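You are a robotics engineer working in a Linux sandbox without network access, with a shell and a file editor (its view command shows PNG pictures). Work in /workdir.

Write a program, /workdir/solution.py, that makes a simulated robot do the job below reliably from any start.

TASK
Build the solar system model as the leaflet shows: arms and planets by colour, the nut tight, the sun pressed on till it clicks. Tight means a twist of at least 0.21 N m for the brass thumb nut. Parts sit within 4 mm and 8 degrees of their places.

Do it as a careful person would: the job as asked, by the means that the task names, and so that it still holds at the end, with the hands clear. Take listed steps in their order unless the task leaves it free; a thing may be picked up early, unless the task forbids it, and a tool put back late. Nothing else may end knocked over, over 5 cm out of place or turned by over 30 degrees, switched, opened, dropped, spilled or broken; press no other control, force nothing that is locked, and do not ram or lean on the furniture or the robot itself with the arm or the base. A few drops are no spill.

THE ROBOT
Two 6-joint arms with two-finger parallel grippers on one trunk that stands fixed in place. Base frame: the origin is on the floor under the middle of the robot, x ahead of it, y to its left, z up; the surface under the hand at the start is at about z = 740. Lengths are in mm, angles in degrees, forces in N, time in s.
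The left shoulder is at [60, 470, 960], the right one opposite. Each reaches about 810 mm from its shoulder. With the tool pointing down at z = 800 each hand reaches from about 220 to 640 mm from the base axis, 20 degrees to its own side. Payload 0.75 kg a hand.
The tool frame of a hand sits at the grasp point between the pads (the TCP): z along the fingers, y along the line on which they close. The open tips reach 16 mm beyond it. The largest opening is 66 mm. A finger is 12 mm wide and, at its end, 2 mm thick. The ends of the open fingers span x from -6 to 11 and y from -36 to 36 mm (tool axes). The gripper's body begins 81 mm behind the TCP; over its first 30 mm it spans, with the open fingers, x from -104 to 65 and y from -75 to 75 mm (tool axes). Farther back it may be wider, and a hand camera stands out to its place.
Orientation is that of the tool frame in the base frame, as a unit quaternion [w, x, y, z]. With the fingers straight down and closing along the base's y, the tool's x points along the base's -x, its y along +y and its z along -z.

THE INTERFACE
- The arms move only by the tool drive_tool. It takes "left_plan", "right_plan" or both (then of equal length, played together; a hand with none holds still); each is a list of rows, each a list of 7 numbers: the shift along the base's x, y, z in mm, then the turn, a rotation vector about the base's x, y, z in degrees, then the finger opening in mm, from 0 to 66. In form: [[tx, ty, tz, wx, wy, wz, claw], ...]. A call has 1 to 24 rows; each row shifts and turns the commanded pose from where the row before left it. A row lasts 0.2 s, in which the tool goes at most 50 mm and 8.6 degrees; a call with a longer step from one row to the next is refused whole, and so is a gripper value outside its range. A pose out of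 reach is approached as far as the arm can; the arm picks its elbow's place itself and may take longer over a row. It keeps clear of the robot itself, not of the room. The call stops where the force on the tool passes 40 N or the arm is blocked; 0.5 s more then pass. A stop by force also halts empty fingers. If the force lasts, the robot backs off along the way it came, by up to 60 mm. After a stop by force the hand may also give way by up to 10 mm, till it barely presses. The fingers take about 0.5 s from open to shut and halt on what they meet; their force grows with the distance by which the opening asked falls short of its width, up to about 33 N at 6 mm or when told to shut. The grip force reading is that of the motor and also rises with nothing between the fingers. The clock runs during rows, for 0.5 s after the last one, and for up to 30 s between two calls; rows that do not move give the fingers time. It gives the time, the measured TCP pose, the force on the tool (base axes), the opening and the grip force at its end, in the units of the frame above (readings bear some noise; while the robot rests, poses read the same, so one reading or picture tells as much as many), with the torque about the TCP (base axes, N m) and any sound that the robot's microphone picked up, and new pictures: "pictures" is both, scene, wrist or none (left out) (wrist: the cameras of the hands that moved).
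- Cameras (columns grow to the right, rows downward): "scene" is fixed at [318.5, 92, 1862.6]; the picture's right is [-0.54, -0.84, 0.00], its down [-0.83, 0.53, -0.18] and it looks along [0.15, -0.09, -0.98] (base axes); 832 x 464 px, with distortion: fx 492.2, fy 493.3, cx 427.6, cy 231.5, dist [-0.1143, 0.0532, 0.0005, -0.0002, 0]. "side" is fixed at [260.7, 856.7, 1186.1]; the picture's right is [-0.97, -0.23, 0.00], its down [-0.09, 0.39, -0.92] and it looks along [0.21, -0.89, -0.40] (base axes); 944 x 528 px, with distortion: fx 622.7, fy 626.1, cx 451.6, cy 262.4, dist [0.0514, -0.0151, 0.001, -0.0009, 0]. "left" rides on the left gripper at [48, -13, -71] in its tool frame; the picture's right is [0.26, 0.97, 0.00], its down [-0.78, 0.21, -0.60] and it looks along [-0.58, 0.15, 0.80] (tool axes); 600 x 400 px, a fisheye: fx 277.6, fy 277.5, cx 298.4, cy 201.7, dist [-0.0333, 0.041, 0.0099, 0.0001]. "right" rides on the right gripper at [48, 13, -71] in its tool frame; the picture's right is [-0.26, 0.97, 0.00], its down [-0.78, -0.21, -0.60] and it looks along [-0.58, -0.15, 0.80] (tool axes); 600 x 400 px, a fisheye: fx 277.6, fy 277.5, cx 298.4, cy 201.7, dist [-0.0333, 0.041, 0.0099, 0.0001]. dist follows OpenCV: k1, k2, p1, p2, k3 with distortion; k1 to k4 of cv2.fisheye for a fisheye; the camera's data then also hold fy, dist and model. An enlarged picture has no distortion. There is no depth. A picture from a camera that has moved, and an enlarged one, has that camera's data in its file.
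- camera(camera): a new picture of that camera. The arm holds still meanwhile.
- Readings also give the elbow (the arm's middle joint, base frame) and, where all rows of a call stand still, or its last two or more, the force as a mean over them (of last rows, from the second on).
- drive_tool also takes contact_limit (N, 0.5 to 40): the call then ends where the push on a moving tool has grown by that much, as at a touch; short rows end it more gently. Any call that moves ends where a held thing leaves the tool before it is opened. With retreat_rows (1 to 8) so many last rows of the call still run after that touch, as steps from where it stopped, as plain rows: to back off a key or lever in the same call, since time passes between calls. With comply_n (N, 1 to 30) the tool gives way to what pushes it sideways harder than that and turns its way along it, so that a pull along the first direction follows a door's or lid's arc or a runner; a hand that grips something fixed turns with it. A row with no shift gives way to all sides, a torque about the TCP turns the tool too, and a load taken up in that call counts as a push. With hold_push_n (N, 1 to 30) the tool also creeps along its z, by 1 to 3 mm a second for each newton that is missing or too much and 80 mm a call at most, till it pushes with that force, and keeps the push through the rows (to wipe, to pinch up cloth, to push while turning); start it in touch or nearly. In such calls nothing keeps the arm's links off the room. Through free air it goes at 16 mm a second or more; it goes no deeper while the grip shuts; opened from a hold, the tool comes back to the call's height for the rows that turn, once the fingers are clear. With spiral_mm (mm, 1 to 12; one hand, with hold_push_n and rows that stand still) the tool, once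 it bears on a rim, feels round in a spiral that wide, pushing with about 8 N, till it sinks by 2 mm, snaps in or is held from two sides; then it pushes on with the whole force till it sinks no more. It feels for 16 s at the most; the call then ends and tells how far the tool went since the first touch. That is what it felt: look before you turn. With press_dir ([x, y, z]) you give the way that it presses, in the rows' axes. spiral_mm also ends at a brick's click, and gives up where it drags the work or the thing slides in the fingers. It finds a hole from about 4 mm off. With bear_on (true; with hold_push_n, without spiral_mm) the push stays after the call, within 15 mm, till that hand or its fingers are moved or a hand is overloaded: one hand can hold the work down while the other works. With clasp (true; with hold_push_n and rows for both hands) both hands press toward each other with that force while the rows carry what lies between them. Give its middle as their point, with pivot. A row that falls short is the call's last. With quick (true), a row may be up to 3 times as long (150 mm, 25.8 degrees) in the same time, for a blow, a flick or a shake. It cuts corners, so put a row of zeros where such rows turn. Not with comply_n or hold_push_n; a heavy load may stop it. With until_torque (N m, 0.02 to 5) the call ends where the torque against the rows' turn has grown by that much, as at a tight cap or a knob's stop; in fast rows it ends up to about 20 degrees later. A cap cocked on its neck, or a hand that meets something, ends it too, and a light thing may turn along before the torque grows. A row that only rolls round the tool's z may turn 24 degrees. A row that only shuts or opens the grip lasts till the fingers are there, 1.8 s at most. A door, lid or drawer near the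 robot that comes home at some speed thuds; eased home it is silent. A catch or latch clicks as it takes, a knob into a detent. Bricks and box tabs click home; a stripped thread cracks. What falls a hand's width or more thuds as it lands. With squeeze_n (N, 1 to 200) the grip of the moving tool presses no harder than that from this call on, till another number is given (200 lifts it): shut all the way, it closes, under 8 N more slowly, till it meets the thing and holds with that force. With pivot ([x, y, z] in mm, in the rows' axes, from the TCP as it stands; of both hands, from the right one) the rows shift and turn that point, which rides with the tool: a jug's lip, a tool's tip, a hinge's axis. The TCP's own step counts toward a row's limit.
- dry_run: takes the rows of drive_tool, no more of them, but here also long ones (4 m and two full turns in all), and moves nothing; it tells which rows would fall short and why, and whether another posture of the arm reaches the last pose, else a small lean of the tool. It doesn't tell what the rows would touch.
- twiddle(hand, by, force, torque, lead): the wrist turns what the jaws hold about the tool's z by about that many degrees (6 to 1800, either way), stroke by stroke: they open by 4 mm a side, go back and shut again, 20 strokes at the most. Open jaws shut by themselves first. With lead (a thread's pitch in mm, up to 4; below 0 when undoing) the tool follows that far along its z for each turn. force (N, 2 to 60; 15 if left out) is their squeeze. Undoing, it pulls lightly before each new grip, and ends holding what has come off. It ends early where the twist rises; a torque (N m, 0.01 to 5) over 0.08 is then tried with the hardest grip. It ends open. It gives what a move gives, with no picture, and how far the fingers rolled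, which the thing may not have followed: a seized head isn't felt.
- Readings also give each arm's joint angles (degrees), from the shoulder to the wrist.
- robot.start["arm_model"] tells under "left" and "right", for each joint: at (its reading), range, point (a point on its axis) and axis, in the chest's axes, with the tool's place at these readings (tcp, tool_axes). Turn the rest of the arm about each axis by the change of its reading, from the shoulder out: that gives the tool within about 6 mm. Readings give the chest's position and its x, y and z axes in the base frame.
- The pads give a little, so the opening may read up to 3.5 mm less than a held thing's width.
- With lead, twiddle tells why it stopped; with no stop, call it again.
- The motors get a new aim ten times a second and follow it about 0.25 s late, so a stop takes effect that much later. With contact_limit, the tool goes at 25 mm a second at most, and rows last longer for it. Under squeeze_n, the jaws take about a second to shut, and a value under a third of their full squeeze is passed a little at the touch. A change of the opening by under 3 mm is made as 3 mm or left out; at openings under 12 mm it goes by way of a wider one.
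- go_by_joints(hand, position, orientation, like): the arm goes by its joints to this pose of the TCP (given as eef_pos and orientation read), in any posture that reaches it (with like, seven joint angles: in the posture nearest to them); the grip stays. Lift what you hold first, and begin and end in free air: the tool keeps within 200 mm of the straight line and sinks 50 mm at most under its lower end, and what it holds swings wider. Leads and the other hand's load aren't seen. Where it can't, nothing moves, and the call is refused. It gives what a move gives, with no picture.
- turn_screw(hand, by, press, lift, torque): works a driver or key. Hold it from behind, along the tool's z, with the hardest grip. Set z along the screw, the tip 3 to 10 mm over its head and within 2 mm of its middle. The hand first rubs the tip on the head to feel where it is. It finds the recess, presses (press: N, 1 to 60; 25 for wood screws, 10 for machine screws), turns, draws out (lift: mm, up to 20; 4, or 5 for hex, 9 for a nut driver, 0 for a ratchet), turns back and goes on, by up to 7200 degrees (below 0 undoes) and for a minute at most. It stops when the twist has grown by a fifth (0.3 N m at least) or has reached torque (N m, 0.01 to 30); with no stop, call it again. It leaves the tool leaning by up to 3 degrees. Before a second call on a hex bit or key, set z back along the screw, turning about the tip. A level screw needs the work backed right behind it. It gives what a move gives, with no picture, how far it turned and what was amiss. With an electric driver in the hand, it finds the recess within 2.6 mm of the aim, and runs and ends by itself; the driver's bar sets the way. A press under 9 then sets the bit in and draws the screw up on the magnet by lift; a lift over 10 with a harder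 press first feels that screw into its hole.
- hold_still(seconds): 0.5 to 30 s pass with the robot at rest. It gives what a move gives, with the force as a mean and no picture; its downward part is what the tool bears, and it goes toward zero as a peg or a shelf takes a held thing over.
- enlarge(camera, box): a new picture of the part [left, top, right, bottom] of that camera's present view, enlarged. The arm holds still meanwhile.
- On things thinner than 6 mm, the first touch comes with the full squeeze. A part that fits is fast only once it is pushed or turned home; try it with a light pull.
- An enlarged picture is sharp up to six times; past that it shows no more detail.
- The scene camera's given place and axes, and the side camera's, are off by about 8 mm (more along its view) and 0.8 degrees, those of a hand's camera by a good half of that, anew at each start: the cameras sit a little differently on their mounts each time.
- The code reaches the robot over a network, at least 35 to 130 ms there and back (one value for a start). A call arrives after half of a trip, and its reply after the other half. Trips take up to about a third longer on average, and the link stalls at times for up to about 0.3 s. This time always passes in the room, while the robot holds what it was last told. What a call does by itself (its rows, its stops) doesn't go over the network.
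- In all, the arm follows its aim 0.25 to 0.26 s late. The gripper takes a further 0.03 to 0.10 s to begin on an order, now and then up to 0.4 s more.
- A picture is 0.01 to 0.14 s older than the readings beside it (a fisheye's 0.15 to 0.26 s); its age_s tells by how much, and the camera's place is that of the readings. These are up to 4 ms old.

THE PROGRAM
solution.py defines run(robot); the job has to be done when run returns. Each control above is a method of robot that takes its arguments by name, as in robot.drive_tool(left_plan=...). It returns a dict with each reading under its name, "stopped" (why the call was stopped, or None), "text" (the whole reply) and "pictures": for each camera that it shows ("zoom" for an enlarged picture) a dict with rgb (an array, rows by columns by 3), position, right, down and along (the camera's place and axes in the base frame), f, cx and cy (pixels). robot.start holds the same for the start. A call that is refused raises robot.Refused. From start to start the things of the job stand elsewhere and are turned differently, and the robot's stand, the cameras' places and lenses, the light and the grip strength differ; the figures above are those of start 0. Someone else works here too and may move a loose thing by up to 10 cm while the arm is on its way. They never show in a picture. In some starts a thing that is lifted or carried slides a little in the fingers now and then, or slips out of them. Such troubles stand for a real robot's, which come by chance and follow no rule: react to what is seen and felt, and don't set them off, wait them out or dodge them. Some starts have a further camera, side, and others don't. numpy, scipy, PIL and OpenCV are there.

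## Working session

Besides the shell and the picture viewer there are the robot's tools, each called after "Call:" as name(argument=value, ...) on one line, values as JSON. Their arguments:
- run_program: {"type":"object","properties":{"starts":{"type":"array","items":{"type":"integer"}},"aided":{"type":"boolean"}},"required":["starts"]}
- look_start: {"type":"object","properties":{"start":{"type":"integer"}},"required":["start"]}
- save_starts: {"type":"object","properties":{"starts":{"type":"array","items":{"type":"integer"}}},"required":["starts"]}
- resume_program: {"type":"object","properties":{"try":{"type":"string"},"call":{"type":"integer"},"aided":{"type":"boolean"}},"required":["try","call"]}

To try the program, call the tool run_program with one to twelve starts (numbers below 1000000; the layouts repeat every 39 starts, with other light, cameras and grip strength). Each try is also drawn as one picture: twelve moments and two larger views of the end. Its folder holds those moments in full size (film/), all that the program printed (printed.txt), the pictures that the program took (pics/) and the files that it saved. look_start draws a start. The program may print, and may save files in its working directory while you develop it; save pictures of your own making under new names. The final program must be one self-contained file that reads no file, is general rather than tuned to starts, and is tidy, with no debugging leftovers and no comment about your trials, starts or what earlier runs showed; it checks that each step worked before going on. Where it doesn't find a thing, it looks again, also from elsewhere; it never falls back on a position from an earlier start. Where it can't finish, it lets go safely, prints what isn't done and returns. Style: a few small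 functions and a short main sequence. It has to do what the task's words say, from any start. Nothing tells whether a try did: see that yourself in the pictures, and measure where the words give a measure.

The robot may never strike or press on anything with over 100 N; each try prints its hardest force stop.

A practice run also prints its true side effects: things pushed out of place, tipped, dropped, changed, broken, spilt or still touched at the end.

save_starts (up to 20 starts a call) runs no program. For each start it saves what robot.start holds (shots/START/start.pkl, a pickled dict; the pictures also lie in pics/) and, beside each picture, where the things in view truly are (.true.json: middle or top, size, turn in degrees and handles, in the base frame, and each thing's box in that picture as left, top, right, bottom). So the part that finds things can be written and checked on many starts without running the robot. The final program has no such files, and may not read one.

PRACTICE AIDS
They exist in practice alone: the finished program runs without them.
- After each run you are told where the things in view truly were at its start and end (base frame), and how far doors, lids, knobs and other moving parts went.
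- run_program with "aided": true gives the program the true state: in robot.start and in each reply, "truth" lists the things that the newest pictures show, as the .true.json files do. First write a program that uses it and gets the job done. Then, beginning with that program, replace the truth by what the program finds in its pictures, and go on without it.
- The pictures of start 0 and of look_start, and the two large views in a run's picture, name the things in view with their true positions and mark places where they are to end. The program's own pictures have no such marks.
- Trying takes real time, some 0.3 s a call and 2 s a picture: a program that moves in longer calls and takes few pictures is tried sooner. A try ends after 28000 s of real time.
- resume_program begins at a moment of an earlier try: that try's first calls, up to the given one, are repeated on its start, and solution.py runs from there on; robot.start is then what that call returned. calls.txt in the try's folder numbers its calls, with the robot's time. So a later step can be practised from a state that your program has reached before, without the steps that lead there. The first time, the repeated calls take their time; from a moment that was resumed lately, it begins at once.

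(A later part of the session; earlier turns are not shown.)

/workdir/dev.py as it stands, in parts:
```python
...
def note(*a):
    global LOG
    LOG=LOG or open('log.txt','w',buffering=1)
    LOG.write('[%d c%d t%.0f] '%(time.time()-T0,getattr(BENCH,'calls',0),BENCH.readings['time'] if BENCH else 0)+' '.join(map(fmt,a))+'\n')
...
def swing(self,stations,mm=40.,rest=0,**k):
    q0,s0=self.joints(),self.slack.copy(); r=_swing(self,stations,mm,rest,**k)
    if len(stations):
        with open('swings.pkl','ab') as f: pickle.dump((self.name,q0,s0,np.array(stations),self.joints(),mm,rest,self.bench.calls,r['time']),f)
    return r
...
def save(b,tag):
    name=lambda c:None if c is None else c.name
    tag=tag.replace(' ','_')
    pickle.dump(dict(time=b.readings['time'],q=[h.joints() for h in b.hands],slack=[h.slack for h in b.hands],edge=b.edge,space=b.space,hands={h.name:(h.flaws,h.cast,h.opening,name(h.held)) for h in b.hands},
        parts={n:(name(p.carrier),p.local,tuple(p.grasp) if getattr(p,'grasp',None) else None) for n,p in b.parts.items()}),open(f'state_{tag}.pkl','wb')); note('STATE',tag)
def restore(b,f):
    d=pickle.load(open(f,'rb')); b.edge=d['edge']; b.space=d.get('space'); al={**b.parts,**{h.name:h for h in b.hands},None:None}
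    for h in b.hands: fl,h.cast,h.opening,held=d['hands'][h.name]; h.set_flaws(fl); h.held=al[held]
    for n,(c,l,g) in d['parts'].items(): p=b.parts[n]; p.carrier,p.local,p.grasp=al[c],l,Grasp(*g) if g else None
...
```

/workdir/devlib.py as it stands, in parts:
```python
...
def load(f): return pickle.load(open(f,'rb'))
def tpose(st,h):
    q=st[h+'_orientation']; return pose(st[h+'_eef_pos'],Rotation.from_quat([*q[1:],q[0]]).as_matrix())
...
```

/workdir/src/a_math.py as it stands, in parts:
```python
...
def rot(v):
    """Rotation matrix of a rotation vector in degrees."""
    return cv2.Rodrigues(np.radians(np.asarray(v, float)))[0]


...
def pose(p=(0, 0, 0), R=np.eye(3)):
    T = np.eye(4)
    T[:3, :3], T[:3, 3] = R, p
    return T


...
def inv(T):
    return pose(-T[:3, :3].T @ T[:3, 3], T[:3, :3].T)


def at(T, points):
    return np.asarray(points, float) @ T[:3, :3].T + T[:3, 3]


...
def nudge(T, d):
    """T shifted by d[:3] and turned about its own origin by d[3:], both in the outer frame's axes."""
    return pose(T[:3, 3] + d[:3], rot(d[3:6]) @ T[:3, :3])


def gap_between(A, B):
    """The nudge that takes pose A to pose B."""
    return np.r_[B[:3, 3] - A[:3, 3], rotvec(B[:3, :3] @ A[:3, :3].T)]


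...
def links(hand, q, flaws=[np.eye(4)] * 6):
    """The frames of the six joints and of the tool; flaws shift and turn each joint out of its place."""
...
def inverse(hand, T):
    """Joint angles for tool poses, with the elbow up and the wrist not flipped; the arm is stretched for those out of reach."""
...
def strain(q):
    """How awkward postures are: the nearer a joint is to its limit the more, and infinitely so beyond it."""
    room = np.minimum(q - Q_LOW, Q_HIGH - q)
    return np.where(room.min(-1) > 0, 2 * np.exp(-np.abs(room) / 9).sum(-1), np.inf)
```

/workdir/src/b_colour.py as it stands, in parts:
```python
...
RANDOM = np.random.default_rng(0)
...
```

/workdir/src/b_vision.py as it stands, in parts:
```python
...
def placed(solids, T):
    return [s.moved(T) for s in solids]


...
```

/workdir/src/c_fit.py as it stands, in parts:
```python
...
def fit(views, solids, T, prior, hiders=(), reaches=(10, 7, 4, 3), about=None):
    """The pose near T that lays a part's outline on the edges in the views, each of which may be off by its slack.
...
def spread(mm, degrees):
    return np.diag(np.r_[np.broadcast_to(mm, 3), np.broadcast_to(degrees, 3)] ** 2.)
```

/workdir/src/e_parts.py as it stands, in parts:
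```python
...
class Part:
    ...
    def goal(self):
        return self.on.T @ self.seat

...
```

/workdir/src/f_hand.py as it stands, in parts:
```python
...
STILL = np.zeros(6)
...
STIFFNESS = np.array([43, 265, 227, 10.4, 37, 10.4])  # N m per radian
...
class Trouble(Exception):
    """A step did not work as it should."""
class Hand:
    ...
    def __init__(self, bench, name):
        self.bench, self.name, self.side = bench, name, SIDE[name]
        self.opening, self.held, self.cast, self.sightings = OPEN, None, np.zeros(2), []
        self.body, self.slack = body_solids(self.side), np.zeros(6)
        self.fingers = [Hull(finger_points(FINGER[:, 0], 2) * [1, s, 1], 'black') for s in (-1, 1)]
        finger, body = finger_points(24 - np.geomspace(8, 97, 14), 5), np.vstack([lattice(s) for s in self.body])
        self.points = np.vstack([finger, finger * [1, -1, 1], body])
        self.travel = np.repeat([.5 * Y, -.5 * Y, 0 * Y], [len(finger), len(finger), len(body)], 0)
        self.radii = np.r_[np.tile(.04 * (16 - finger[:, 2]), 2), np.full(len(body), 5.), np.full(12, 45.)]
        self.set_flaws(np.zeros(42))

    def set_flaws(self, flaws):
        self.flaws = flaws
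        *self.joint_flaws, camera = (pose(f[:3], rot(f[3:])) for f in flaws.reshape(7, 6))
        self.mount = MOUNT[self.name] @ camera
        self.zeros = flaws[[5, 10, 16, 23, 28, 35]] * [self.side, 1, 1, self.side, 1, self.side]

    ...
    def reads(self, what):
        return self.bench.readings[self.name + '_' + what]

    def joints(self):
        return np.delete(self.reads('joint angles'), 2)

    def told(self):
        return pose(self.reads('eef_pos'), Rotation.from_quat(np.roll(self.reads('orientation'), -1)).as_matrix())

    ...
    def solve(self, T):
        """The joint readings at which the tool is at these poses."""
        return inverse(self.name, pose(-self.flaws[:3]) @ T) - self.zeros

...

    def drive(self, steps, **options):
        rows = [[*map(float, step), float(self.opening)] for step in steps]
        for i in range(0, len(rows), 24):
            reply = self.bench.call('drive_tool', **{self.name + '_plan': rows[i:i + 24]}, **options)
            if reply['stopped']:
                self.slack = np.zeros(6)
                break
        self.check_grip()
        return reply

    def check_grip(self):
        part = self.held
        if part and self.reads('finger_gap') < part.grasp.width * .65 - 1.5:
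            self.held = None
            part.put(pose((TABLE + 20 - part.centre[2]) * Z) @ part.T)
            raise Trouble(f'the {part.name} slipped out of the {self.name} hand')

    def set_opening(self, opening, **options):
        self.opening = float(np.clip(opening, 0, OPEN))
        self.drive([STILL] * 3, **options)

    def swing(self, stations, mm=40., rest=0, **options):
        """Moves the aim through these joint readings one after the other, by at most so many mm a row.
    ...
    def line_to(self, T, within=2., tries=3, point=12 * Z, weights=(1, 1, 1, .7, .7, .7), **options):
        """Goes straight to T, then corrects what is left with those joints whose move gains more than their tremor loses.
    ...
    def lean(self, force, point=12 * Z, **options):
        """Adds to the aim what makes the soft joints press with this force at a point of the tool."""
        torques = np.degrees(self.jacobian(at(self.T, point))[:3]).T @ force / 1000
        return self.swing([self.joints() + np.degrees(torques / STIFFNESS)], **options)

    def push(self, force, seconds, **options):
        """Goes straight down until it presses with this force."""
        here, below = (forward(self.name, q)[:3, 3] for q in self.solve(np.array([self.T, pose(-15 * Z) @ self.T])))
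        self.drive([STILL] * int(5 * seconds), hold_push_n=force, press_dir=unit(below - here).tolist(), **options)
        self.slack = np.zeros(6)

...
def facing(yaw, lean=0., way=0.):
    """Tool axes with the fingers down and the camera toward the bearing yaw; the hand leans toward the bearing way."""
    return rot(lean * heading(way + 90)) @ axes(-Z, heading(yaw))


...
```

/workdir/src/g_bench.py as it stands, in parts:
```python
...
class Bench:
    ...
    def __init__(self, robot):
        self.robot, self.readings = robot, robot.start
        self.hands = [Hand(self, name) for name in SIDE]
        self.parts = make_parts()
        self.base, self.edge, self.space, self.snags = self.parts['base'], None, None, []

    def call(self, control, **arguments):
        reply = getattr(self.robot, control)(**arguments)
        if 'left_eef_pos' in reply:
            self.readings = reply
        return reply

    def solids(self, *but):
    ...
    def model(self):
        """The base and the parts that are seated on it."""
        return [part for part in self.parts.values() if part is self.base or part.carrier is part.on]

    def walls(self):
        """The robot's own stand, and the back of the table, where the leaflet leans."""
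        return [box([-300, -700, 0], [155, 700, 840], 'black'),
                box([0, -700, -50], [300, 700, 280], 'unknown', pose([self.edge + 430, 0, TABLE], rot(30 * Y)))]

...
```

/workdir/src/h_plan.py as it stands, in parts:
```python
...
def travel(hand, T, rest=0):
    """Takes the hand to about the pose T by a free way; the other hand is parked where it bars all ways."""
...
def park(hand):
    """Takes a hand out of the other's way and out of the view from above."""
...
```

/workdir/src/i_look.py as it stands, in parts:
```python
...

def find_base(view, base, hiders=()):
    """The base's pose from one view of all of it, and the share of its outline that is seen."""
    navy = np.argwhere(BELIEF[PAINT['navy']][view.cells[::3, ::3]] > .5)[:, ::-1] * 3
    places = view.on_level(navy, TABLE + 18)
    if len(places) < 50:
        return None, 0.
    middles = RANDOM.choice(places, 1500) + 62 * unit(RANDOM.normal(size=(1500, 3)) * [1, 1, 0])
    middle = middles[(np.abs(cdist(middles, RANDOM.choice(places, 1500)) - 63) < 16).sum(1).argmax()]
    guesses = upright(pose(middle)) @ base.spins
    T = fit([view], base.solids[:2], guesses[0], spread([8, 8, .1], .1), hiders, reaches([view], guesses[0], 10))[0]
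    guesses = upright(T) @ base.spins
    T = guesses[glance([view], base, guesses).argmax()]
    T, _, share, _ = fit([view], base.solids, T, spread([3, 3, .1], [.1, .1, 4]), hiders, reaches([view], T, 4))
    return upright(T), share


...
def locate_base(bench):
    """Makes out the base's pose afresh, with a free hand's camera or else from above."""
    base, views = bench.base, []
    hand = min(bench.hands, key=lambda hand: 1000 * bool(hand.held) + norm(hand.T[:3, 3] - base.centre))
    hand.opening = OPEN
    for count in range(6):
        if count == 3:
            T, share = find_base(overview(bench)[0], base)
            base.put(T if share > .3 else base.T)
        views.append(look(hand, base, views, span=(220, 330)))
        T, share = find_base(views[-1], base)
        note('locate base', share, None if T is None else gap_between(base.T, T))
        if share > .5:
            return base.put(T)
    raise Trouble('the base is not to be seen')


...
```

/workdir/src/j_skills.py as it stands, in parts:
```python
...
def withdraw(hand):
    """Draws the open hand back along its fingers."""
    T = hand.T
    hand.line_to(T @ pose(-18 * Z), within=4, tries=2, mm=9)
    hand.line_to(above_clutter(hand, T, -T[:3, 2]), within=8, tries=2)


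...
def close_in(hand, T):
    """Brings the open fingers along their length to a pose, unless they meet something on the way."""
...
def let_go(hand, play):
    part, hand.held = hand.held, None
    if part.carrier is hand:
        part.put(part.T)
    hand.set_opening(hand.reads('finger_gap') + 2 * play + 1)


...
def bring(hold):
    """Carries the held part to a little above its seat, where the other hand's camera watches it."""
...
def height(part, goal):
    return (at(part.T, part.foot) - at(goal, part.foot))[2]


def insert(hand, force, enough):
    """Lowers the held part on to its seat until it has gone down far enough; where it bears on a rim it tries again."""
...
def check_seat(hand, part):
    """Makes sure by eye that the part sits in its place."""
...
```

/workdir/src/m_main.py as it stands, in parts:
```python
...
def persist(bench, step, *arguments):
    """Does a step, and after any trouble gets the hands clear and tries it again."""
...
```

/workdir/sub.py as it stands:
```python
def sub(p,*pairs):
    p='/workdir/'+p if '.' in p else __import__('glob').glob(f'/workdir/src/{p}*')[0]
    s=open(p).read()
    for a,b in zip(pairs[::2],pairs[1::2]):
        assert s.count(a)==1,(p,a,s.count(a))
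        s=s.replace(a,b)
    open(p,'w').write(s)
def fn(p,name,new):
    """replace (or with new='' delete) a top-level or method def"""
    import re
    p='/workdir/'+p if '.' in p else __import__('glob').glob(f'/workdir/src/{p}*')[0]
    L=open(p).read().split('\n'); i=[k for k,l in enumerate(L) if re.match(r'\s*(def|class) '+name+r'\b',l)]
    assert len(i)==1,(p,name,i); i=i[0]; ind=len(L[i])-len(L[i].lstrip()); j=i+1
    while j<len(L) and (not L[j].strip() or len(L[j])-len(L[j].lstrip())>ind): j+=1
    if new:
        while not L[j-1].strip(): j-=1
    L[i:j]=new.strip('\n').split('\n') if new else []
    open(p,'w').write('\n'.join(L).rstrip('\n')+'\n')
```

```bash
cd /workdir; cat > x7.py <<'E'
def experiment(b):
    L,R=b.hands; h=R; log=[]
    call=b.call
    def logged(control,**k):
        r=call(control,**k)
        if control=='drive_tool': log.append((k,{x:r[x] for x in r if x not in('pictures',)}))
        return r
    b.call=logged
    log.append(({}, {x:b.readings[x] for x in b.readings if x!='pictures'}))
    for i in range(24):
        T=pose(RANDOM.uniform([300,-350,930],[450,-150,1050]),facing(RANDOM.uniform(100,260),RANDOM.uniform(0,20),RANDOM.uniform(0,360)))
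        h.swing([h.solve(T)],rest=3)
        if i%2: h.line_to(pose([0,0,-10])@T,tries=2)
        if i==14: h.drive([np.r_[0,0,-3,0,0,0]]*8,contact_limit=.5); h.drive([STILL]*3)
        if i==19: h.push(3,.6); h.drive([STILL]*3)
    pickle.dump(log,open('log.pkl','wb'))
E
./mk x7.py
```

```text
(no output)
```

Call:
run_program(starts=[0])

```text
start 0: the program ran to its end; ended at 98 s after 48 calls; force stops 0; side effects: none; picture: runs/029_start0/film.png
truly, at the start (base frame, mm): solar system base middle [408.0, -4.0, 794.0], turned -12.0 degrees; mercury arm middle [385.0, 331.0, 757.0], turned 60.0 degrees; venus arm middle [600.0, 331.0, 757.0], turned 154.0 degrees; earth arm middle [323.0, 190.0, 757.0], turned 147.0 degrees; mars arm middle [507.0, 186.0, 771.0], turned -91.0 degrees; jupiter arm middle [489.0, 384.0, 758.0], turned -72.0 degrees; saturn arm middle [338.0, 341.0, 757.0], turned 114.0 degrees; uranus arm middle [584.0, 209.0, 771.0], turned -91.0 degrees; neptune arm middle [475.0, 147.0, 757.0], turned 147.0 degrees; mercury ball middle [470.0, -395.0, 767.0], turned 96.0 degrees; venus ball middle [526.0, -388.0, 770.0], turned -40.0 degrees; earth ball middle [578.0, -396.0, 771.0], turned 106.0 degrees; mars ball middle [449.0, -193.0, 758.0], turned 93.0 degrees; jupiter ball middle [375.0, -414.0, 781.0], turned 78.0 degrees; saturn ball middle [526.0, -305.0, 777.0], turned 160.0 degrees; uranus ball middle [440.0, -449.0, 774.0], turned -6.0 degrees
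truly, at the end (base frame, mm): solar system base middle [408.0, -4.0, 794.0], turned -12.0 degrees; mercury arm middle [385.0, 331.0, 757.0], turned 60.0 degrees; venus arm middle [600.0, 331.0, 757.0], turned 154.0 degrees; earth arm middle [323.0, 190.0, 757.0], turned 147.0 degrees; mars arm middle [507.0, 186.0, 771.0], turned -91.0 degrees; jupiter arm middle [489.0, 384.0, 758.0], turned -72.0 degrees; saturn arm middle [338.0, 341.0, 757.0], turned 114.0 degrees; uranus arm middle [584.0, 209.0, 771.0], turned -91.0 degrees; neptune arm middle [475.0, 147.0, 757.0], turned 147.0 degrees; mercury ball middle [470.0, -395.0, 767.0], turned 96.0 degrees; venus ball middle [526.0, -388.0, 770.0], turned -40.0 degrees; earth ball middle [578.0, -396.0, 771.0], turned 106.0 degrees; mars ball middle [449.0, -193.0, 758.0], turned 93.0 degrees; jupiter ball middle [375.0, -414.0, 781.0], turned 78.0 degrees; saturn ball middle [526.0, -305.0, 777.0], turned 160.0 degrees; uranus ball middle [440.0, -449.0, 774.0], turned -6.0 degrees
```

```bash
cd /workdir; cat > tmp/trk.py <<'E'
from devlib import *
log=load(sorted(glob.glob('/workdir/runs/*/log.pkl'))[-1]); A=tpose(log[0][1],'right'); rows=[]
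for k,r in log:
    for row in k.get('right_plan',[]): A=nudge(A,np.array(row[:6]))
    M=tpose(r,'right'); q=np.delete(r['right_joint angles'],2)
    if r.get('stopped'): A=M; print('stop')
    if 'hold_push_n' in k: print('push')
    fr=np.array(links('right',q)); sp=np.einsum('nij,nj->ni',fr[:6,:3,:3],[Z,Y,Y,Z,Y,Z])
    tau=np.cross(sp,(fr[6,:3,3]-fr[:6,:3,3])/1000)@r['right_contact_force']+sp@r['right_ft_torque']
    d=inverse('right',A)-inverse('right',M)
    print(len(k.get('right_plan',[])),gap_between(M,A).round(1),d,-np.degrees(tau/STIFFNESS))
E
./py tmp/trk.py | sed 's/  */ /g' | cut -c1-170
```

```text
0 [0. 0. 0. 0. 0. 0.] [0. 0. 0. 0. 0. 0.] [-0.37 -0.08 -0.07 -0.74 -0.07 -0.17]
10 [0.2 0.1 3.5 0.9 0. 0. ] [-0.37 -0.43 -0.01 0.76 -0.2 -0.46] [-0.26 0.06 0.77 -0.55 3.14 0.31]
17 [ 2.4 0.2 -4.3 -0.7 -1. 0. ] [ 0.43 0.48 0.36 -1.38 -1.04 0.99] [-0.5 0.36 0.49 -1.15 0.41 -0.38]
2 [ 0.7 1.4 0. -0.1 -1.4 0.1] [ 0.61 -0.29 0.55 -1.23 -1.11 1.1 ] [-0.07 0.14 0.75 0.49 2.28 -0.28]
2 [ 1.6 0.6 1.4 0.1 -1.1 -0.2] [ 0.25 -0.29 0.21 -0.77 -0.73 0.83] [-0.35 -0.02 0.54 0.65 1.95 0.33]
8 [-0.8 -2.3 -1.8 -0.4 -0.6 -0.5] [ 0.29 -0.45 0.82 -0.9 -0.51 0.98] [-0.19 0.1 0.8 0.91 3.29 0.09]
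16 [ 1.4 4.3 0.6 0.8 0. -0.2] [-0.04 0.35 -0.63 0.47 -0.35 0.12] [ 0.22 -0.24 -0.89 -2.54 -2.67 -0.28]
8 [2.8 3.3 0.2 0.5 0.2 0.5] [-0.16 0.74 -1.06 0.64 0.19 -0.67] [ 0.47 -0.2 -0.9 1.95 -3.58 0.01]
10 [ 0.1 0.8 4.5 0.4 -0.6 0.3] [ 0.11 -0.55 -0.04 -0.13 -0.11 -0.19] [-0.04 -0.01 0.83 -0.12 2.97 -0.25]
2 [ 0.5 1.3 -6.1 -0.5 0.6 -0. ] [ 0.05 1.08 -0.35 0.05 0.05 0.05] [ 0.19 0.43 0.52 0.15 0.55 -0.27]
2 [ 1.5 3.7 1.4 0.3 -0.3 0.3] [ 0.19 0.3 -0.59 -0.01 -0.17 -0.13] [-0.58 -0.05 0.12 -0.78 0.29 0.04]
13 [ 1.6 1.1 5.7 -0.1 -1.7 0.1] [ 0.57 -0.74 -0.28 -0.92 -0.55 0.58] [-0.51 -0.26 -0.03 -0.65 1.32 0.02]
12 [-0.3 -0.4 0.2 -0.4 -0.8 -0.3] [ 0.43 -0.43 0.43 -0.79 -0.56 0.85] [ 0.14 0.08 0.84 -0.03 2.67 0.19]
2 [ 0.5 1.1 -5.9 -0.4 0.3 0. ] [ 0.37 0.67 0.44 -0.37 -0.71 0.41] [0.16 0.24 0.39 0.71 0.14 0.14]
2 [-0.4 1.3 1.9 -0.2 -0.7 0. ] [ 0.6 -0.43 0.09 -0.59 -0.28 0.71] [ 0.32 -0.12 0.41 1.07 2.62 0.01]
7 [ 1.8 4.3 -0.5 -0.1 0.1 -0.1] [ 0.38 0.82 -0.98 -0.02 0.27 0.45] [ 0.06 -0.17 -0.86 -0.39 -2.51 -0.02]
9 [ 4.4 1.9 -0.6 -0. -0.1 -0.6] [-0.1 0.94 -1.28 -0.01 0.37 0.42] [ 1.04 -0.05 -0.76 -0.45 -2.85 -0.08]
2 [ 0.7 1.5 -5.5 -0.4 0.4 0.2] [ 0.17 0.9 -0.21 -0.12 -0.16 0.07] [ 0.11 0.31 0.36 0.83 0.08 -0.2 ]
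2 [ 1.1 -0.4 -4.3 -0.4 0.9 -0.3] [-0.2 1.04 -0.65 0.16 0.59 -0.04] [0.01 0.12 0.08 0.08 0.29 0.16]
10 [ 2.6 2.1 0. 0. -0.3 0.1] [ 0.08 0.49 -0.73 -0.17 -0.05 -0.04] [-0.32 -0.13 -0.56 -0.13 -2.36 -0.19]
15 [ 0.9 2.1 2.4 0.2 -1.8 0.1] [ 0.77 -0.69 0.44 -1.23 -1.22 1.2 ] [ 0.12 0.04 0.88 -0.38 3.01 -0.21]
2 [ 0.5 1.3 -6.1 -0.6 -0.8 0.2] [ 0.68 0.65 0.5 -1.2 -1.29 1.05] [ 0.39 0.3 0.39 0.36 0.15 -0.06]
8 [-0.3 -1.1 -4.4 -0.5 -1.2 -0.4] [ 0.79 -0.29 1.36 -1.71 -1.4 1.98] [-0.35 0.05 0.71 0.51 3. -0.23]
18 [ 2.7 1. 0.2 0.2 0.1 -0.3] [-0.12 0.56 -0.77 0.23 0.24 0.13] [-0.56 -0.18 -0.91 -1.14 -2.92 0.32]
2 [ 1.4 1.4 7.5 0.5 -1.3 0.1] [ 0.12 -0.77 -0.42 -0. -0.21 -0.01] [ 0.04 -0.43 -0.18 -0.08 0.9 0.16]
2 [ 1.9 1.6 -2.4 -0.1 0.1 0.1] [ 0.16 0.63 -0.35 -0.08 -0.08 0.12] [ 0.49 -0.02 -0.48 0.29 -2.25 -0.06]
8 [ 0.9 2.3 -0.1 0.6 0.2 -0. ] [-0.07 0.31 -0.4 0.62 -0.04 -0.16] [-0.66 -0.18 -0.87 1.62 -3.38 0.2 ]
stop
8 [0. 0. 0. 0. 0. 0.] [0. 0. 0. 0. 0. 0.] [-0.16 -0.21 -0.44 0.77 -1.07 -0.23]
3 [-0.2 -0.1 -1. -0. -0. -0.1] [-0. -0.03 0.24 0. -0.22 0.06] [-0.92 -0.25 -0.9 0.8 -3.15 0.19]
10 [-0.9 -2. 0.3 -0.3 -1. 0.1] [ 0.4 -0.72 0.91 -0.98 -0.65 0.48] [-0.26 0.02 0.83 0.29 3.07 -0.01]
2 [ 0.9 -0.7 -8.3 -1.1 -0.3 -0.4] [ 0.34 0.73 0.8 -0.99 -0.82 1.05] [ 0.44 0.31 0.39 1.26 -0.03 -0.04]
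17 [ 2.9 0.9 -2.5 0.6 -1.9 0.2] [ 0.2 -0.55 1.23 -0.74 -2.53 0.17] [-0.41 -0.09 -0.75 -0.31 -3.3 -0.02]
10 [-0.3 -2.8 -3.3 -0.1 -1.8 -0.6] [ 0.08 -1.15 1.92 -0.84 -2.5 0.56] [0.28 0.02 0.74 0.29 2.45 0.09]
2 [ 0.3 -1.4 -9.7 -0.4 -1. -0.2] [ 0.25 -0.05 2.04 -0.74 -2.89 0.36] [-0.01 0.27 0.4 0.04 0.17 0.12]
2 [-0.8 -0.6 -1.6 -0.2 -2. -0.1] [ 0.54 -1.21 1.68 -0.92 -2.37 0.64] [ 0.5 -0.11 0.5 0.63 2.36 0.2 ]
8 [-0.1 0.7 -1.2 -0. -1.8 0.3] [ 0.38 -1.02 1.48 -0.63 -2.1 -0.23] [-0.56 -0.07 -0.55 0.38 -2.36 0.06]
17 [-0.1 -0.6 -4.7 -0.5 -0.5 -0. ] [ 0.37 0.16 0.84 -0.81 -1.23 0.67] [ 0.35 0.02 0.78 0.16 2.58 -0.15]
2 [ 0.8 -0.6 -9.8 -0.6 0.5 -0.3] [ 0.06 1.41 0.6 -0.38 -1.33 0.49] [-0.11 0.26 0.46 0.19 0.34 0.36]
2 [ 1.4 1.4 -1.6 -0. -0.9 -0.2] [ 0.46 0.04 0.38 -0.57 -1.22 0.9 ] [-0.03 -0.13 0.24 0.4 1.03 0.3 ]
push
3 [-0.1 -0.1 -1.9 -0.3 -0.3 -0.3] [ 0.34 0.07 0.34 -0.6 -0.56 0.93] [0.05 0.1 0.51 0.37 1.22 0.21]
3 [-0. 0. -1.8 -0.3 -0.3 -0.3] [ 0.35 0.09 0.3 -0.61 -0.54 0.94] [0.23 0.07 0.46 0.75 1.11 0.2 ]
13 [ 0.6 0.4 -0.1 -0.5 -1.3 0.5] [ 0.63 -0.43 0.45 -1.01 -0.85 0.25] [ 0.5 -0.11 -0.72 0.18 -1.89 0. ]
12 [-2.2 0.3 -0.3 0.9 -2. 0.2] [ 0.5 -1.74 1.85 -0.35 -2.33 0.26] [0.24 0.06 0.82 0.8 2.59 0.04]
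2 [ 0.7 -1.2 -5.6 -0.3 -1.1 0.2] [ 0.29 -0.34 1.43 -0.86 -1.8 0.25] [ 0.26 0.23 0.35 0.21 -0.07 -0.02]
2 [ 0. -2.8 1.6 0.6 -2.2 0.1] [ 0.03 -1.71 1.45 -0.72 -1.89 0.06] [-0.24 -0.05 0.51 -1.24 2.03 -0.34]
18 [ 0.5 1.7 -1. -0.4 -0.2 -0.1] [ 0.25 0.5 -0.49 -0.34 0.23 0.37] [ 0.5 -0.26 -0.98 -0.12 -3.03 -0.09]
10 [ 3.3 3. 0. -0.2 -1.3 0.4] [ 0.47 0.14 -0.38 -0.73 -0.86 0.09] [-0.23 -0.24 -0.77 0.66 -3.1 -0.41]
2 [ 0.4 0.2 -3.8 -0.9 -0.6 0.3] [ 0.46 0.25 0.23 -1.07 -0.64 0.43] [ 0.73 0.36 0.38 -0.33 0.19 -0.24]
2 [ 3.3 -0.1 4.7 -0.4 -1.6 -0.4] [ 0.27 -0.62 -0.14 -1.11 -0.61 0.87] [-0.17 -0.25 -0.41 1.07 -1.14 0.06]
```

```bash
cd /workdir; ./py - <<'E'
from sub import *
sub('f_',"""        self.set_flaws(np.zeros(42))
""","""        self.aim = self.told()[:3, :3]
        self.set_flaws(np.zeros(42))
""")
fn('f_','drive','''
    def drive(self, steps, **options):
        rows = [[*map(float, step), float(self.opening)] for step in steps]
        for i in range(0, len(rows), 24):
            reply = self.bench.call('drive_tool', **{self.name + '_plan': rows[i:i + 24]}, **options)
            for row in rows[i:i + 24]:
                self.aim = rot(row[3:6]) @ self.aim
            if reply['stopped']:
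                self.slack, self.aim = np.zeros(6), self.told()[:3, :3]
                break
        self.check_grip()
        return reply

    def roll(self, degrees, rate, **options):
        """Turns the last joint alone, clockwise as seen from the wrist, by so many degrees a row."""
        n = int(abs(degrees) / rate) + 1
        return self.drive([np.r_[0, 0, 0, self.aim[:, 2] * degrees / n]] * n, **options)

    def twist(self):
        """The torque with which the last joint turns clockwise."""
        return -self.told()[:3, 2] @ self.reads('ft_torque')
''')
sub('g_',"""            self.readings = reply
""","""            self.readings = reply
        self.clicks += any('heard' in line and 'click' in line for line in reply['text'].splitlines())
""","self.base, self.edge, self.space, self.snags = self.parts['base'], None, None, []","self.base, self.edge, self.space, self.snags, self.clicks = self.parts['base'], None, None, [], 0")
open('src/l_nut.py','w').write('''

# ---------------------------------------------------------------- the nut
TIGHT = .34  # N m at the wrist: the twist asked for, with room for the friction of the joint and of the nut's face


def grip_for_turning(bench):
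    """Brings a hand straight down over the nut, deep enough to follow it down the thread."""
    middle = at(bench.parts['nut'].goal, 14 * Z)
    tools = np.array([pose(middle, facing(yaw)) for yaw in range(0, 360, 15)])
    costs = {hand: strain(hand.solve(tools)) + strain(hand.solve(pose(60 * Z) @ tools)) for hand in bench.hands}
    hand = min(bench.hands, key=lambda hand: costs[hand].min())
    T, hand.opening = tools[costs[hand].argmin()], 44
    park(hand.other)
    travel(hand, pose(60 * Z) @ T)
    hand.line_to(pose(45 * Z) @ T, rest=2)
    close_in(hand, T)
    return hand


def new_grip(hand):
    hand.set_opening(44)
    hand.roll(-150 - hand.side * hand.joints()[5], 23)
    hand.set_opening(0)
    note('grip', hand.T[:3, 3] - hand.bench.parts['nut'].goal[:3, 3], hand.reads('finger_gap'))
    if not 25 < hand.reads('finger_gap') < 32:
        raise Trouble('the fingers have lost the nut')


def pull_tight(hand):
    """Turns the nut by small steps while pressing down, so that the base stays. Returns whether it is tight."""
    pressed, twists = 0, [0]
    while len(twists) < 25 and twists[-1] < TIGHT:
        if pressed < 10 or pressed < 22 and .12 < twists[-1] < twists[-2] + .01:
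            hand.lean(-5 * Z)
            pressed += 5
        hand.roll(3, 1.6)
        twists.append(hand.twist())
    note('twists', np.array(twists) * 100, pressed, hand.T[:3, 3] - hand.bench.parts['nut'].goal[:3, 3])
    hand.roll(-2, 3)
    hand.lean(pressed * Z)
    return twists[-1] >= TIGHT


def tighten(bench):
    """Runs the nut down its thread, stroke by stroke, and pulls it tight."""
    hand, snug = grip_for_turning(bench), False
    for _ in range(14):
        new_grip(hand)
        if snug and pull_tight(hand):
            hand.set_opening(44)
            return withdraw(hand)
        snug = hand.roll(150 - hand.side * hand.joints()[5], 4, until_torque=.1)['stopped']
        note('stroke', hand.joints()[5], hand.twist())
    raise Trouble('the nut does not get tight')
''')
fn('j_','seat','''
def click_home(hand):
    """Presses the held part down, harder and harder, until it clicks."""
    heard = hand.bench.clicks
    for force in (10, 15, 20, 25, 30):
        hand.push(force, 1.6)
        note('press', force, height(hand.held, hand.held.goal), hand.T[:3, 3], np.array(hand.reads('contact_force')))
        if hand.bench.clicks > heard:
            break
    hand.push(2, 2)


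def seat(hold):
    hand, part = hold.hand, hold.hand.held
    bring(hold)
    insert(hand, 5, part.stroke - {'nut': 7, 'sun': 7}.get(part.kind, 0))
    if part.kind == 'sun':
        click_home(hand)
    let_go(hand, (hold.opening - hold.grasp.width) / 2)
    withdraw(hand)
    check_seat(hand, part)
''')
sub('i_',"""        T, share = find_base(views[-1], base)
""","""        T, share = find_base(views[-1], base, bench.fitted())
""","""def find_base(view, base, hiders=()):
    \"\"\"The base's pose from one view of all of it, and the share of its outline that is seen.\"\"\"
""","""def find_base(view, base, fitted=()):
    \"\"\"The base's pose from one view of all of it, and the share of its outline that is seen; fitted are the solids on it.\"\"\"
""","spread([8, 8, .1], .1), hiders, reaches","spread([8, 8, .1], .1), (), reaches","fit([view], base.solids, T, spread([3, 3, .1], [.1, .1, 4]), hiders, reaches","fit([view], base.solids, T, spread([3, 3, .1], [.1, .1, 4]), placed(fitted, T), reaches")
sub('g_',"""    def walls(self):""","""    def fitted(self):
        \"\"\"The solids of the seated parts, in the base's frame.\"\"\"
        return [s for part in self.model()[1:] for s in placed(part.solids, inv(self.base.T) @ part.T)]

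    def walls(self):""")
E
cat > x6.py <<'E'
def experiment(b):
    restore(b,'../026_start0/state_nut_on.pkl'); L,R=b.hands
    for n in ('jupiter arm','mars arm'): b.parts[n].local=b.parts[n].carrier=None
    p=b.parts['nut']; h=R; goal=p.goal
    h.drive([np.r_[0,0,1,0,0,0]]*8); h.drive([np.r_[0,0,-1,0,0,0]]*20,contact_limit=.5)
    h.line_to(pose(12*Z)@h.T); insert(h,5,p.stroke-7); let_go(h,6); withdraw(h); check_seat(h,p); save(b,'nut')
    persist(b,tighten); save(b,'tight')
    locate_base(b)
    for n in 'sun earth venus mercury neptune uranus saturn ring'.split():
        b.snags=[]
        try: persist(b,install,b.parts[n]); save(b,n)
        except Trouble: pass
E
./mk x6.py
```

```text
(no output)
```

Call:
resume_program(try="026_start0", call=546)

```text
start 0: the program ran to its end; ended at 2356 s after 576 calls; force stops 1, the hardest at 40 N; side effects: solar jupiter arm on the floor; picture: runs/030_start0/film.png
truly, at the start (base frame, mm): solar system base middle [408.0, -4.0, 794.0], turned -12.0 degrees; mercury arm middle [385.0, 331.0, 757.0], turned 60.0 degrees; venus arm middle [600.0, 331.0, 757.0], turned 154.0 degrees; earth arm middle [323.0, 190.0, 757.0], turned 147.0 degrees; mars arm middle [507.0, 186.0, 771.0], turned -91.0 degrees; jupiter arm middle [489.0, 384.0, 758.0], turned -72.0 degrees; saturn arm middle [338.0, 341.0, 757.0], turned 114.0 degrees; uranus arm middle [584.0, 209.0, 771.0], turned -91.0 degrees; neptune arm middle [475.0, 147.0, 757.0], turned 147.0 degrees; mercury ball middle [470.0, -395.0, 767.0], turned 96.0 degrees; venus ball middle [526.0, -388.0, 770.0], turned -40.0 degrees; earth ball middle [578.0, -396.0, 771.0], turned 106.0 degrees; mars ball middle [449.0, -193.0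, 758.0], turned 93.0 degrees; jupiter ball middle [375.0, -414.0, 781.0], turned 78.0 degrees; saturn ball middle [526.0, -305.0, 777.0], turned 160.0 degrees; uranus ball middle [440.0, -449.0, 774.0], turned -6.0 degrees
truly, at the end (base frame, mm): solar system base middle [340.0, -9.0, 794.0], turned 168.0 degrees; mercury arm middle [391.0, 0.0, 784.0], turned 11.0 degrees; venus arm middle [374.0, 38.0, 784.0], turned 55.0 degrees; earth arm middle [330.0, 54.0, 784.0], turned 100.0 degrees; mars arm middle [505.0, 184.0, 771.0], turned -91.0 degrees; saturn arm middle [290.0, -80.0, 784.0], turned -125.0 degrees; uranus arm middle [357.0, -102.0, 784.0], turned -80.0 degrees; neptune arm middle [425.0, -67.0, 784.0], turned -34.0 degrees; mercury ball middle [470.0, -395.0, 767.0], turned 96.0 degrees; venus ball middle [389.0, 60.0, 809.0], turned 26.0 degrees; earth ball middle [414.0, 101.0, 751.0], turned -86.0 degrees; mars ball middle [449.0, -193.0, 758.0], turned 93.0 degrees; jupiter ball middle [375.0, -414.0, 781.0], turned 78.0 degrees; saturn ball middle [258.0, -125.0, 816.0], turned -168.0 degrees; uranus ball middle [369.0, -165.0, 813.0], turned -4.0 degrees; neptune ball middle [484.0, -107.0, 813.0], turned 160.0 degrees
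```

```bash
cd /workdir; W=170 ./lg "" "close in|gap |entry|hover"
```

```text
runs/030_start0
1888 TROUBLE no hand can bring the mercury to its place
1923 REPLY drive_tool None stops so far: 1, the hardest at 40 N
1926 REPLY drive_tool None stops so far: 1, the hardest at 40 N
1931 REPLY drive_tool None stops so far: 1, the hardest at 40 N
1931 locate mercury 2 0.36 [-20.4 38.7 1 -64.6 47.9 110.6]
1931 TROUBLE no hand can bring the mercury to its place
1965 REPLY drive_tool None stops so far: 1, the hardest at 40 N
1969 REPLY drive_tool None stops so far: 1, the hardest at 40 N
1969 locate mercury 2 0.27 [-0.1 0.1 -1.6 40.2 -74 -129.8]
1976 REPLY drive_tool None stops so far: 1, the hardest at 40 N
1977 REPLY drive_tool None stops so far: 1, the hardest at 40 N
1977 locate mercury 3 0.35 [-1 -0.7 0.4 3.2 71.1 71.3]
1977 TROUBLE no hand can bring the mercury to its place
2008 REPLY drive_tool None stops so far: 1, the hardest at 40 N
2010 REPLY drive_tool None stops so far: 1, the hardest at 40 N
2011 REPLY drive_tool None stops so far: 1, the hardest at 40 N
2014 REPLY drive_tool None stops so far: 1, the hardest at 40 N
2020 REPLY drive_tool None stops so far: 1, the hardest at 40 N
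2020 locate mercury 2 0.18 [-1.9 3.3 2.4 11.8 -12.2 -24 ]
2027 REPLY drive_tool None stops so far: 1, the hardest at 40 N
2028 REPLY drive_tool None stops so far: 1, the hardest at 40 N
2028 locate mercury 3 0.25 [-1.2 -0.3 0.5 10.2 40.2 1.8]
2032 REPLY drive_tool None stops so far: 1, the hardest at 40 N
2032 locate mercury 4 0.29 [-0.1 -0.1 0.9 -28.7 -51.2 -69.3]
2032 TROUBLE no hand can bring the mercury to its place
2067 REPLY drive_tool None stops so far: 1, the hardest at 40 N
2072 REPLY drive_tool None stops so far: 1, the hardest at 40 N
2073 REPLY drive_tool None stops so far: 1, the hardest at 40 N
2073 locate neptune 2 0.47 [-0.3 0.1 -0.2 -2.8 -0.8 -152.1]
2073 PLAN neptune 615 1.19 (right c0.6 p[0 0 0.] w31.0 lean9 o49.0) (right c0.6 p[0 0 0.] w31.0 lean9 o41.0)
2083 REPLY drive_tool None stops so far: 1, the hardest at 40 N
2089 REPLY drive_tool None stops so far: 1, the hardest at 40 N
2090 REPLY drive_tool None stops so far: 1, the hardest at 40 N
2092 REPLY drive_tool None stops so far: 1, the hardest at 40 N
2094 REPLY drive_tool None stops so far: 1, the hardest at 40 N
2094 last look 0.46 0.79 [-0.3 0.1 -0.1 -0.1 -0.1 0 ]
2095 REPLY drive_tool None stops so far: 1, the hardest at 40 N
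2096 REPLY drive_tool None stops so far: 1, the hardest at 40 N
2097 REPLY drive_tool None stops so far: 1, the hardest at 40 N
2098 REPLY drive_tool None stops so far: 1, the hardest at 40 N
2100 REPLY drive_tool None stops so far: 1, the hardest at 40 N
2100 REPLY drive_tool None stops so far: 1, the hardest at 40 N
2102 REPLY drive_tool None stops so far: 1, the hardest at 40 N
2104 REPLY drive_tool None stops so far: 1, the hardest at 40 N
2105 REPLY drive_tool None stops so far: 1, the hardest at 40 N
2105 STATE neptune_picked
2105 ONWARD (right c0.6 p[0 0 0.] w31.0 lean9 o41.0)
2108 REPLY drive_tool None stops so far: 1, the hardest at 40 N
2109 REPLY drive_tool None stops so far: 1, the hardest at 40 N
2110 REPLY drive_tool None stops so far: 1, the hardest at 40 N
2111 REPLY drive_tool None stops so far: 1, the hardest at 40 N
2117 REPLY drive_tool None stops so far: 1, the hardest at 40 N
2118 REPLY drive_tool None stops so far: 1, the hardest at 40 N
2118 measure 0.75 [0.1 0.1 -0.6 -0.1 0.1 -0.4] 0.53 [0 -0.3 -0.4 1 0.4 0 ]
2120 REPLY drive_tool None stops so far: 1, the hardest at 40 N
2120 hover 0.58 [-0.7 0.2 -1.9 -0.8 -0.7 0 ]
2121 REPLY drive_tool None stops so far: 1, the hardest at 40 N
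2123 REPLY drive_tool None stops so far: 1, the hardest at 40 N
2123 pushed 15.92 [-1.9 -1.1 1.9 -1.2 -0.3 0 ]
2124 REPLY drive_tool None stops so far: 1, the hardest at 40 N
2126 REPLY drive_tool None stops so far: 1, the hardest at 40 N
2127 REPLY drive_tool None stops so far: 1, the hardest at 40 N
2128 REPLY drive_tool None stops so far: 1, the hardest at 40 N
2128 CHECK neptune 0.62 [-0.3 0.1 0.8 0.4 -0.2 0 ] [0.1 0 -0.4 -0.1 0 0.5]
2128 STATE neptune
2133 REPLY drive_tool None stops so far: 1, the hardest at 40 N
2138 REPLY drive_tool None stops so far: 1, the hardest at 40 N
2139 REPLY drive_tool None stops so far: 1, the hardest at 40 N
2139 locate uranus 2 0.44 [-0.6 -0.4 0.5 -13.9 -4.3 4 ]
2139 PLAN uranus 620 1.00 (right c0.5 p[0 0 0.] w32 lean2 o50) (right c0.5 p[0 0 0.] w32 lean12 o42)
2150 REPLY drive_tool None stops so far: 1, the hardest at 40 N
2151 REPLY drive_tool None stops so far: 1, the hardest at 40 N
2157 REPLY drive_tool None stops so far: 1, the hardest at 40 N
2161 REPLY drive_tool None stops so far: 1, the hardest at 40 N
2162 REPLY drive_tool None stops so far: 1, the hardest at 40 N
2164 REPLY drive_tool None stops so far: 1, the hardest at 40 N
2164 last look 0.47 0.91 [0 -0.1 -0.2 0 0.1 0 ]
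2165 REPLY drive_tool None stops so far: 1, the hardest at 40 N
2166 REPLY drive_tool None stops so far: 1, the hardest at 40 N
2167 REPLY drive_tool None stops so far: 1, the hardest at 40 N
2168 REPLY drive_tool None stops so far: 1, the hardest at 40 N
2170 REPLY drive_tool None stops so far: 1, the hardest at 40 N
2171 REPLY drive_tool None stops so far: 1, the hardest at 40 N
2173 REPLY drive_tool None stops so far: 1, the hardest at 40 N
2173 STATE uranus_picked
2173 ONWARD (right c0.5 p[0 0 0.] w32 lean12 o42)
2177 REPLY drive_tool None stops so far: 1, the hardest at 40 N
2178 REPLY drive_tool None stops so far: 1, the hardest at 40 N
2179 REPLY drive_tool None stops so far: 1, the hardest at 40 N
2185 REPLY drive_tool None stops so far: 1, the hardest at 40 N
2187 REPLY drive_tool None stops so far: 1, the hardest at 40 N
2187 measure 0.68 [-0.3 0 -0.6 0 -0.1 -0.2] 0.45 [-0.1 1.6 -0.7 9.3 0.4 -0.2]
2189 REPLY drive_tool None stops so far: 1, the hardest at 40 N
2190 REPLY drive_tool None stops so far: 1, the hardest at 40 N
2191 REPLY drive_tool None stops so far: 1, the hardest at 40 N
2192 REPLY drive_tool None stops so far: 1, the hardest at 40 N
2193 REPLY drive_tool None stops so far: 1, the hardest at 40 N
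2193 hover 1.25 [0.3 -1.5 -1.5 0.9 1.1 0 ]
2195 REPLY drive_tool None stops so far: 1, the hardest at 40 N
2197 REPLY drive_tool None stops so far: 1, the hardest at 40 N
2197 pushed 2.28 [-2.8 -3.2 -11.7 0.4 1.6 0 ]
2198 REPLY drive_tool None stops so far: 1, the hardest at 40 N
2200 REPLY drive_tool None stops so far: 1, the hardest at 40 N
2200 measure 0.69 [0 -0.3 -0.6 0 -0.2 -0.3] 0.46 [0.3 -1 0.6 4.1 3.9 0 ]
2202 REPLY drive_tool None stops so far: 1, the hardest at 40 N
2202 REPLY drive_tool None stops so far: 1, the hardest at 40 N
2202 hover 0.62 [0.5 0.2 -2.2 0 0 0 ]
2204 REPLY drive_tool None stops so far: 1, the hardest at 40 N
2206 REPLY drive_tool None stops so far: 1, the hardest at 40 N
2206 pushed 16.10 [-0.6 0.4 2.1 -0.3 0.4 0 ]
2208 REPLY drive_tool None stops so far: 1, the hardest at 40 N
2209 REPLY drive_tool None stops so far: 1, the hardest at 40 N
2210 REPLY drive_tool None stops so far: 1, the hardest at 40 N
2211 REPLY drive_tool None stops so far: 1, the hardest at 40 N
2211 CHECK uranus 0.59 [0 0.6 0.8 -0.2 0 0 ] [-0.2 0 -0.7 0 -0.1 0 ]
2211 STATE uranus
2215 REPLY drive_tool None stops so far: 1, the hardest at 40 N
2220 REPLY drive_tool None stops so far: 1, the hardest at 40 N
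2220 locate saturn 2 0.19 [-0.6 -0.6 0 7.2 -4.4 -159.6]
2226 REPLY drive_tool None stops so far: 1, the hardest at 40 N
2228 REPLY drive_tool None stops so far: 1, the hardest at 40 N
2228 locate saturn 3 0.23 [-0.1 -0.5 0.7 4.8 4.4 -6.8]
2232 REPLY drive_tool None stops so far: 1, the hardest at 40 N
2232 locate saturn 4 0.27 [0 0.7 0 0 0.2 97.5]
2232 PLAN saturn 204 4.28 (right c2.1 p[0 0 0.] w38 lean46 o56) (right c2.7 p[0 0 0.] w38 lean46 o48)
2239 REPLY drive_tool None stops so far: 1, the hardest at 40 N
2241 REPLY drive_tool None stops so far: 1, the hardest at 40 N
2245 REPLY drive_tool None stops so far: 1, the hardest at 40 N
2247 REPLY drive_tool None stops so far: 1, the hardest at 40 N
2248 REPLY drive_tool None stops so far: 1, the hardest at 40 N
2250 REPLY drive_tool None stops so far: 1, the hardest at 40 N
2250 last look 0.28 0.61 [0.5 -0.3 -0.4 0.7 0.1 0 ]
2251 REPLY drive_tool None stops so far: 1, the hardest at 40 N
2253 REPLY drive_tool None stops so far: 1, the hardest at 40 N
2254 REPLY drive_tool None stops so far: 1, the hardest at 40 N
2255 REPLY drive_tool None stops so far: 1, the hardest at 40 N
2256 REPLY drive_tool None stops so far: 1, the hardest at 40 N
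2258 REPLY drive_tool None stops so far: 1, the hardest at 40 N
2258 STATE saturn_picked
2258 ONWARD (right c2.1 p[0 0 0.] w38 lean46 o48)
2262 REPLY drive_tool None stops so far: 1, the hardest at 40 N
2263 REPLY drive_tool None stops so far: 1, the hardest at 40 N
2264 REPLY drive_tool None stops so far: 1, the hardest at 40 N
2270 REPLY drive_tool None stops so far: 1, the hardest at 40 N
2272 REPLY drive_tool None stops so far: 1, the hardest at 40 N
2272 measure 0.56 [-0.2 0.7 0 0 -0.1 -0.3] 0.20 [0.5 0.1 -0.1 -1.1 -0.9 0 ]
2273 REPLY drive_tool None stops so far: 1, the hardest at 40 N
2274 REPLY drive_tool None stops so far: 1, the hardest at 40 N
2275 REPLY drive_tool None stops so far: 1, the hardest at 40 N
2276 REPLY drive_tool None stops so far: 1, the hardest at 40 N
2277 REPLY drive_tool None stops so far: 1, the hardest at 40 N
2277 hover 0.58 [-0.1 0.8 -2.8 -0.4 -0.3 0 ]
2279 REPLY drive_tool None stops so far: 1, the hardest at 40 N
2281 REPLY drive_tool None stops so far: 1, the hardest at 40 N
2281 pushed 14.57 [-0.5 0.7 0.6 -1.1 -0.8 0 ]
2282 REPLY drive_tool None stops so far: 1, the hardest at 40 N
2284 REPLY drive_tool None stops so far: 1, the hardest at 40 N
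2285 REPLY drive_tool None stops so far: 1, the hardest at 40 N
2286 REPLY drive_tool None stops so far: 1, the hardest at 40 N
2286 CHECK saturn 0.23 [-0.1 1.1 0.4 -0.9 -0.4 0 ] [-0.8 0.3 -0.3 -0.1 0 -0.1]
2286 STATE saturn
2291 REPLY drive_tool None stops so far: 1, the hardest at 40 N
2296 REPLY drive_tool None stops so far: 1, the hardest at 40 N
2296 locate ring 2 0.51 [-4.3 11.9 9.1 13.2 -8.7 -128.9]
2296 PLAN ring 700 1.50 (right c1.1 p[0 0 2.] w58 lean0 o66.0) (right c0.7 p[0 0 2.] w58 lean0 o66.0)
2308 REPLY drive_tool None stops so far: 1, the hardest at 40 N
2309 REPLY drive_tool None stops so far: 1, the hardest at 40 N
2314 REPLY drive_tool None stops so far: 1, the hardest at 40 N
2316 REPLY drive_tool None stops so far: 1, the hardest at 40 N
2316 last look 0.49 0.95 [0.1 0.3 0.2 -0.1 -0.1 0 ]
2317 REPLY drive_tool None stops so far: 1, the hardest at 40 N
2318 REPLY drive_tool None stops so far: 1, the hardest at 40 N
2320 REPLY drive_tool None stops so far: 1, the hardest at 40 N
2320 REPLY drive_tool None stops so far: 1, the hardest at 40 N
2322 REPLY drive_tool None stops so far: 1, the hardest at 40 N
2323 REPLY drive_tool None stops so far: 1, the hardest at 40 N
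2324 REPLY drive_tool None stops so far: 1, the hardest at 40 N
2326 REPLY drive_tool None stops so far: 1, the hardest at 40 N
2326 STATE ring_picked
2326 ONWARD (right c0.7 p[0 0 2.] w58 lean0 o66.0)
2333 REPLY drive_tool None stops so far: 1, the hardest at 40 N
2334 REPLY drive_tool None stops so far: 1, the hardest at 40 N
2335 REPLY drive_tool None stops so far: 1, the hardest at 40 N
2336 REPLY drive_tool None stops so far: 1, the hardest at 40 N
2337 REPLY drive_tool None stops so far: 1, the hardest at 40 N
2343 REPLY drive_tool None stops so far: 1, the hardest at 40 N
2345 REPLY drive_tool None stops so far: 1, the hardest at 40 N
2345 measure 0.24 [-2.7 2.8 -0.1 0 -0.1 0 ] 0.24 [0.4 3.9 0.8 0.1 -0.6 0 ]
2346 REPLY drive_tool None stops so far: 1, the hardest at 40 N
2348 REPLY drive_tool None stops so far: 1, the hardest at 40 N
2348 hover 0.63 [-0.2 0.6 -3.3 0.1 -0.2 0 ]
2349 REPLY drive_tool None stops so far: 1, the hardest at 40 N
2351 REPLY drive_tool None stops so far: 1, the hardest at 40 N
2351 pushed 18.36 [-0.7 1.4 2.4 -0.3 -0.2 0 ]
2352 REPLY drive_tool None stops so far: 1, the hardest at 40 N
2354 REPLY drive_tool None stops so far: 1, the hardest at 40 N
2355 REPLY drive_tool None stops so far: 1, the hardest at 40 N
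2356 REPLY drive_tool None stops so far: 1, the hardest at 40 N
2356 CHECK ring 0.23 [-0.7 0 -1.5 -0.1 -0.1 0 ] [-1.7 1.2 0 0 0 0 ]
2356 STATE ring
```

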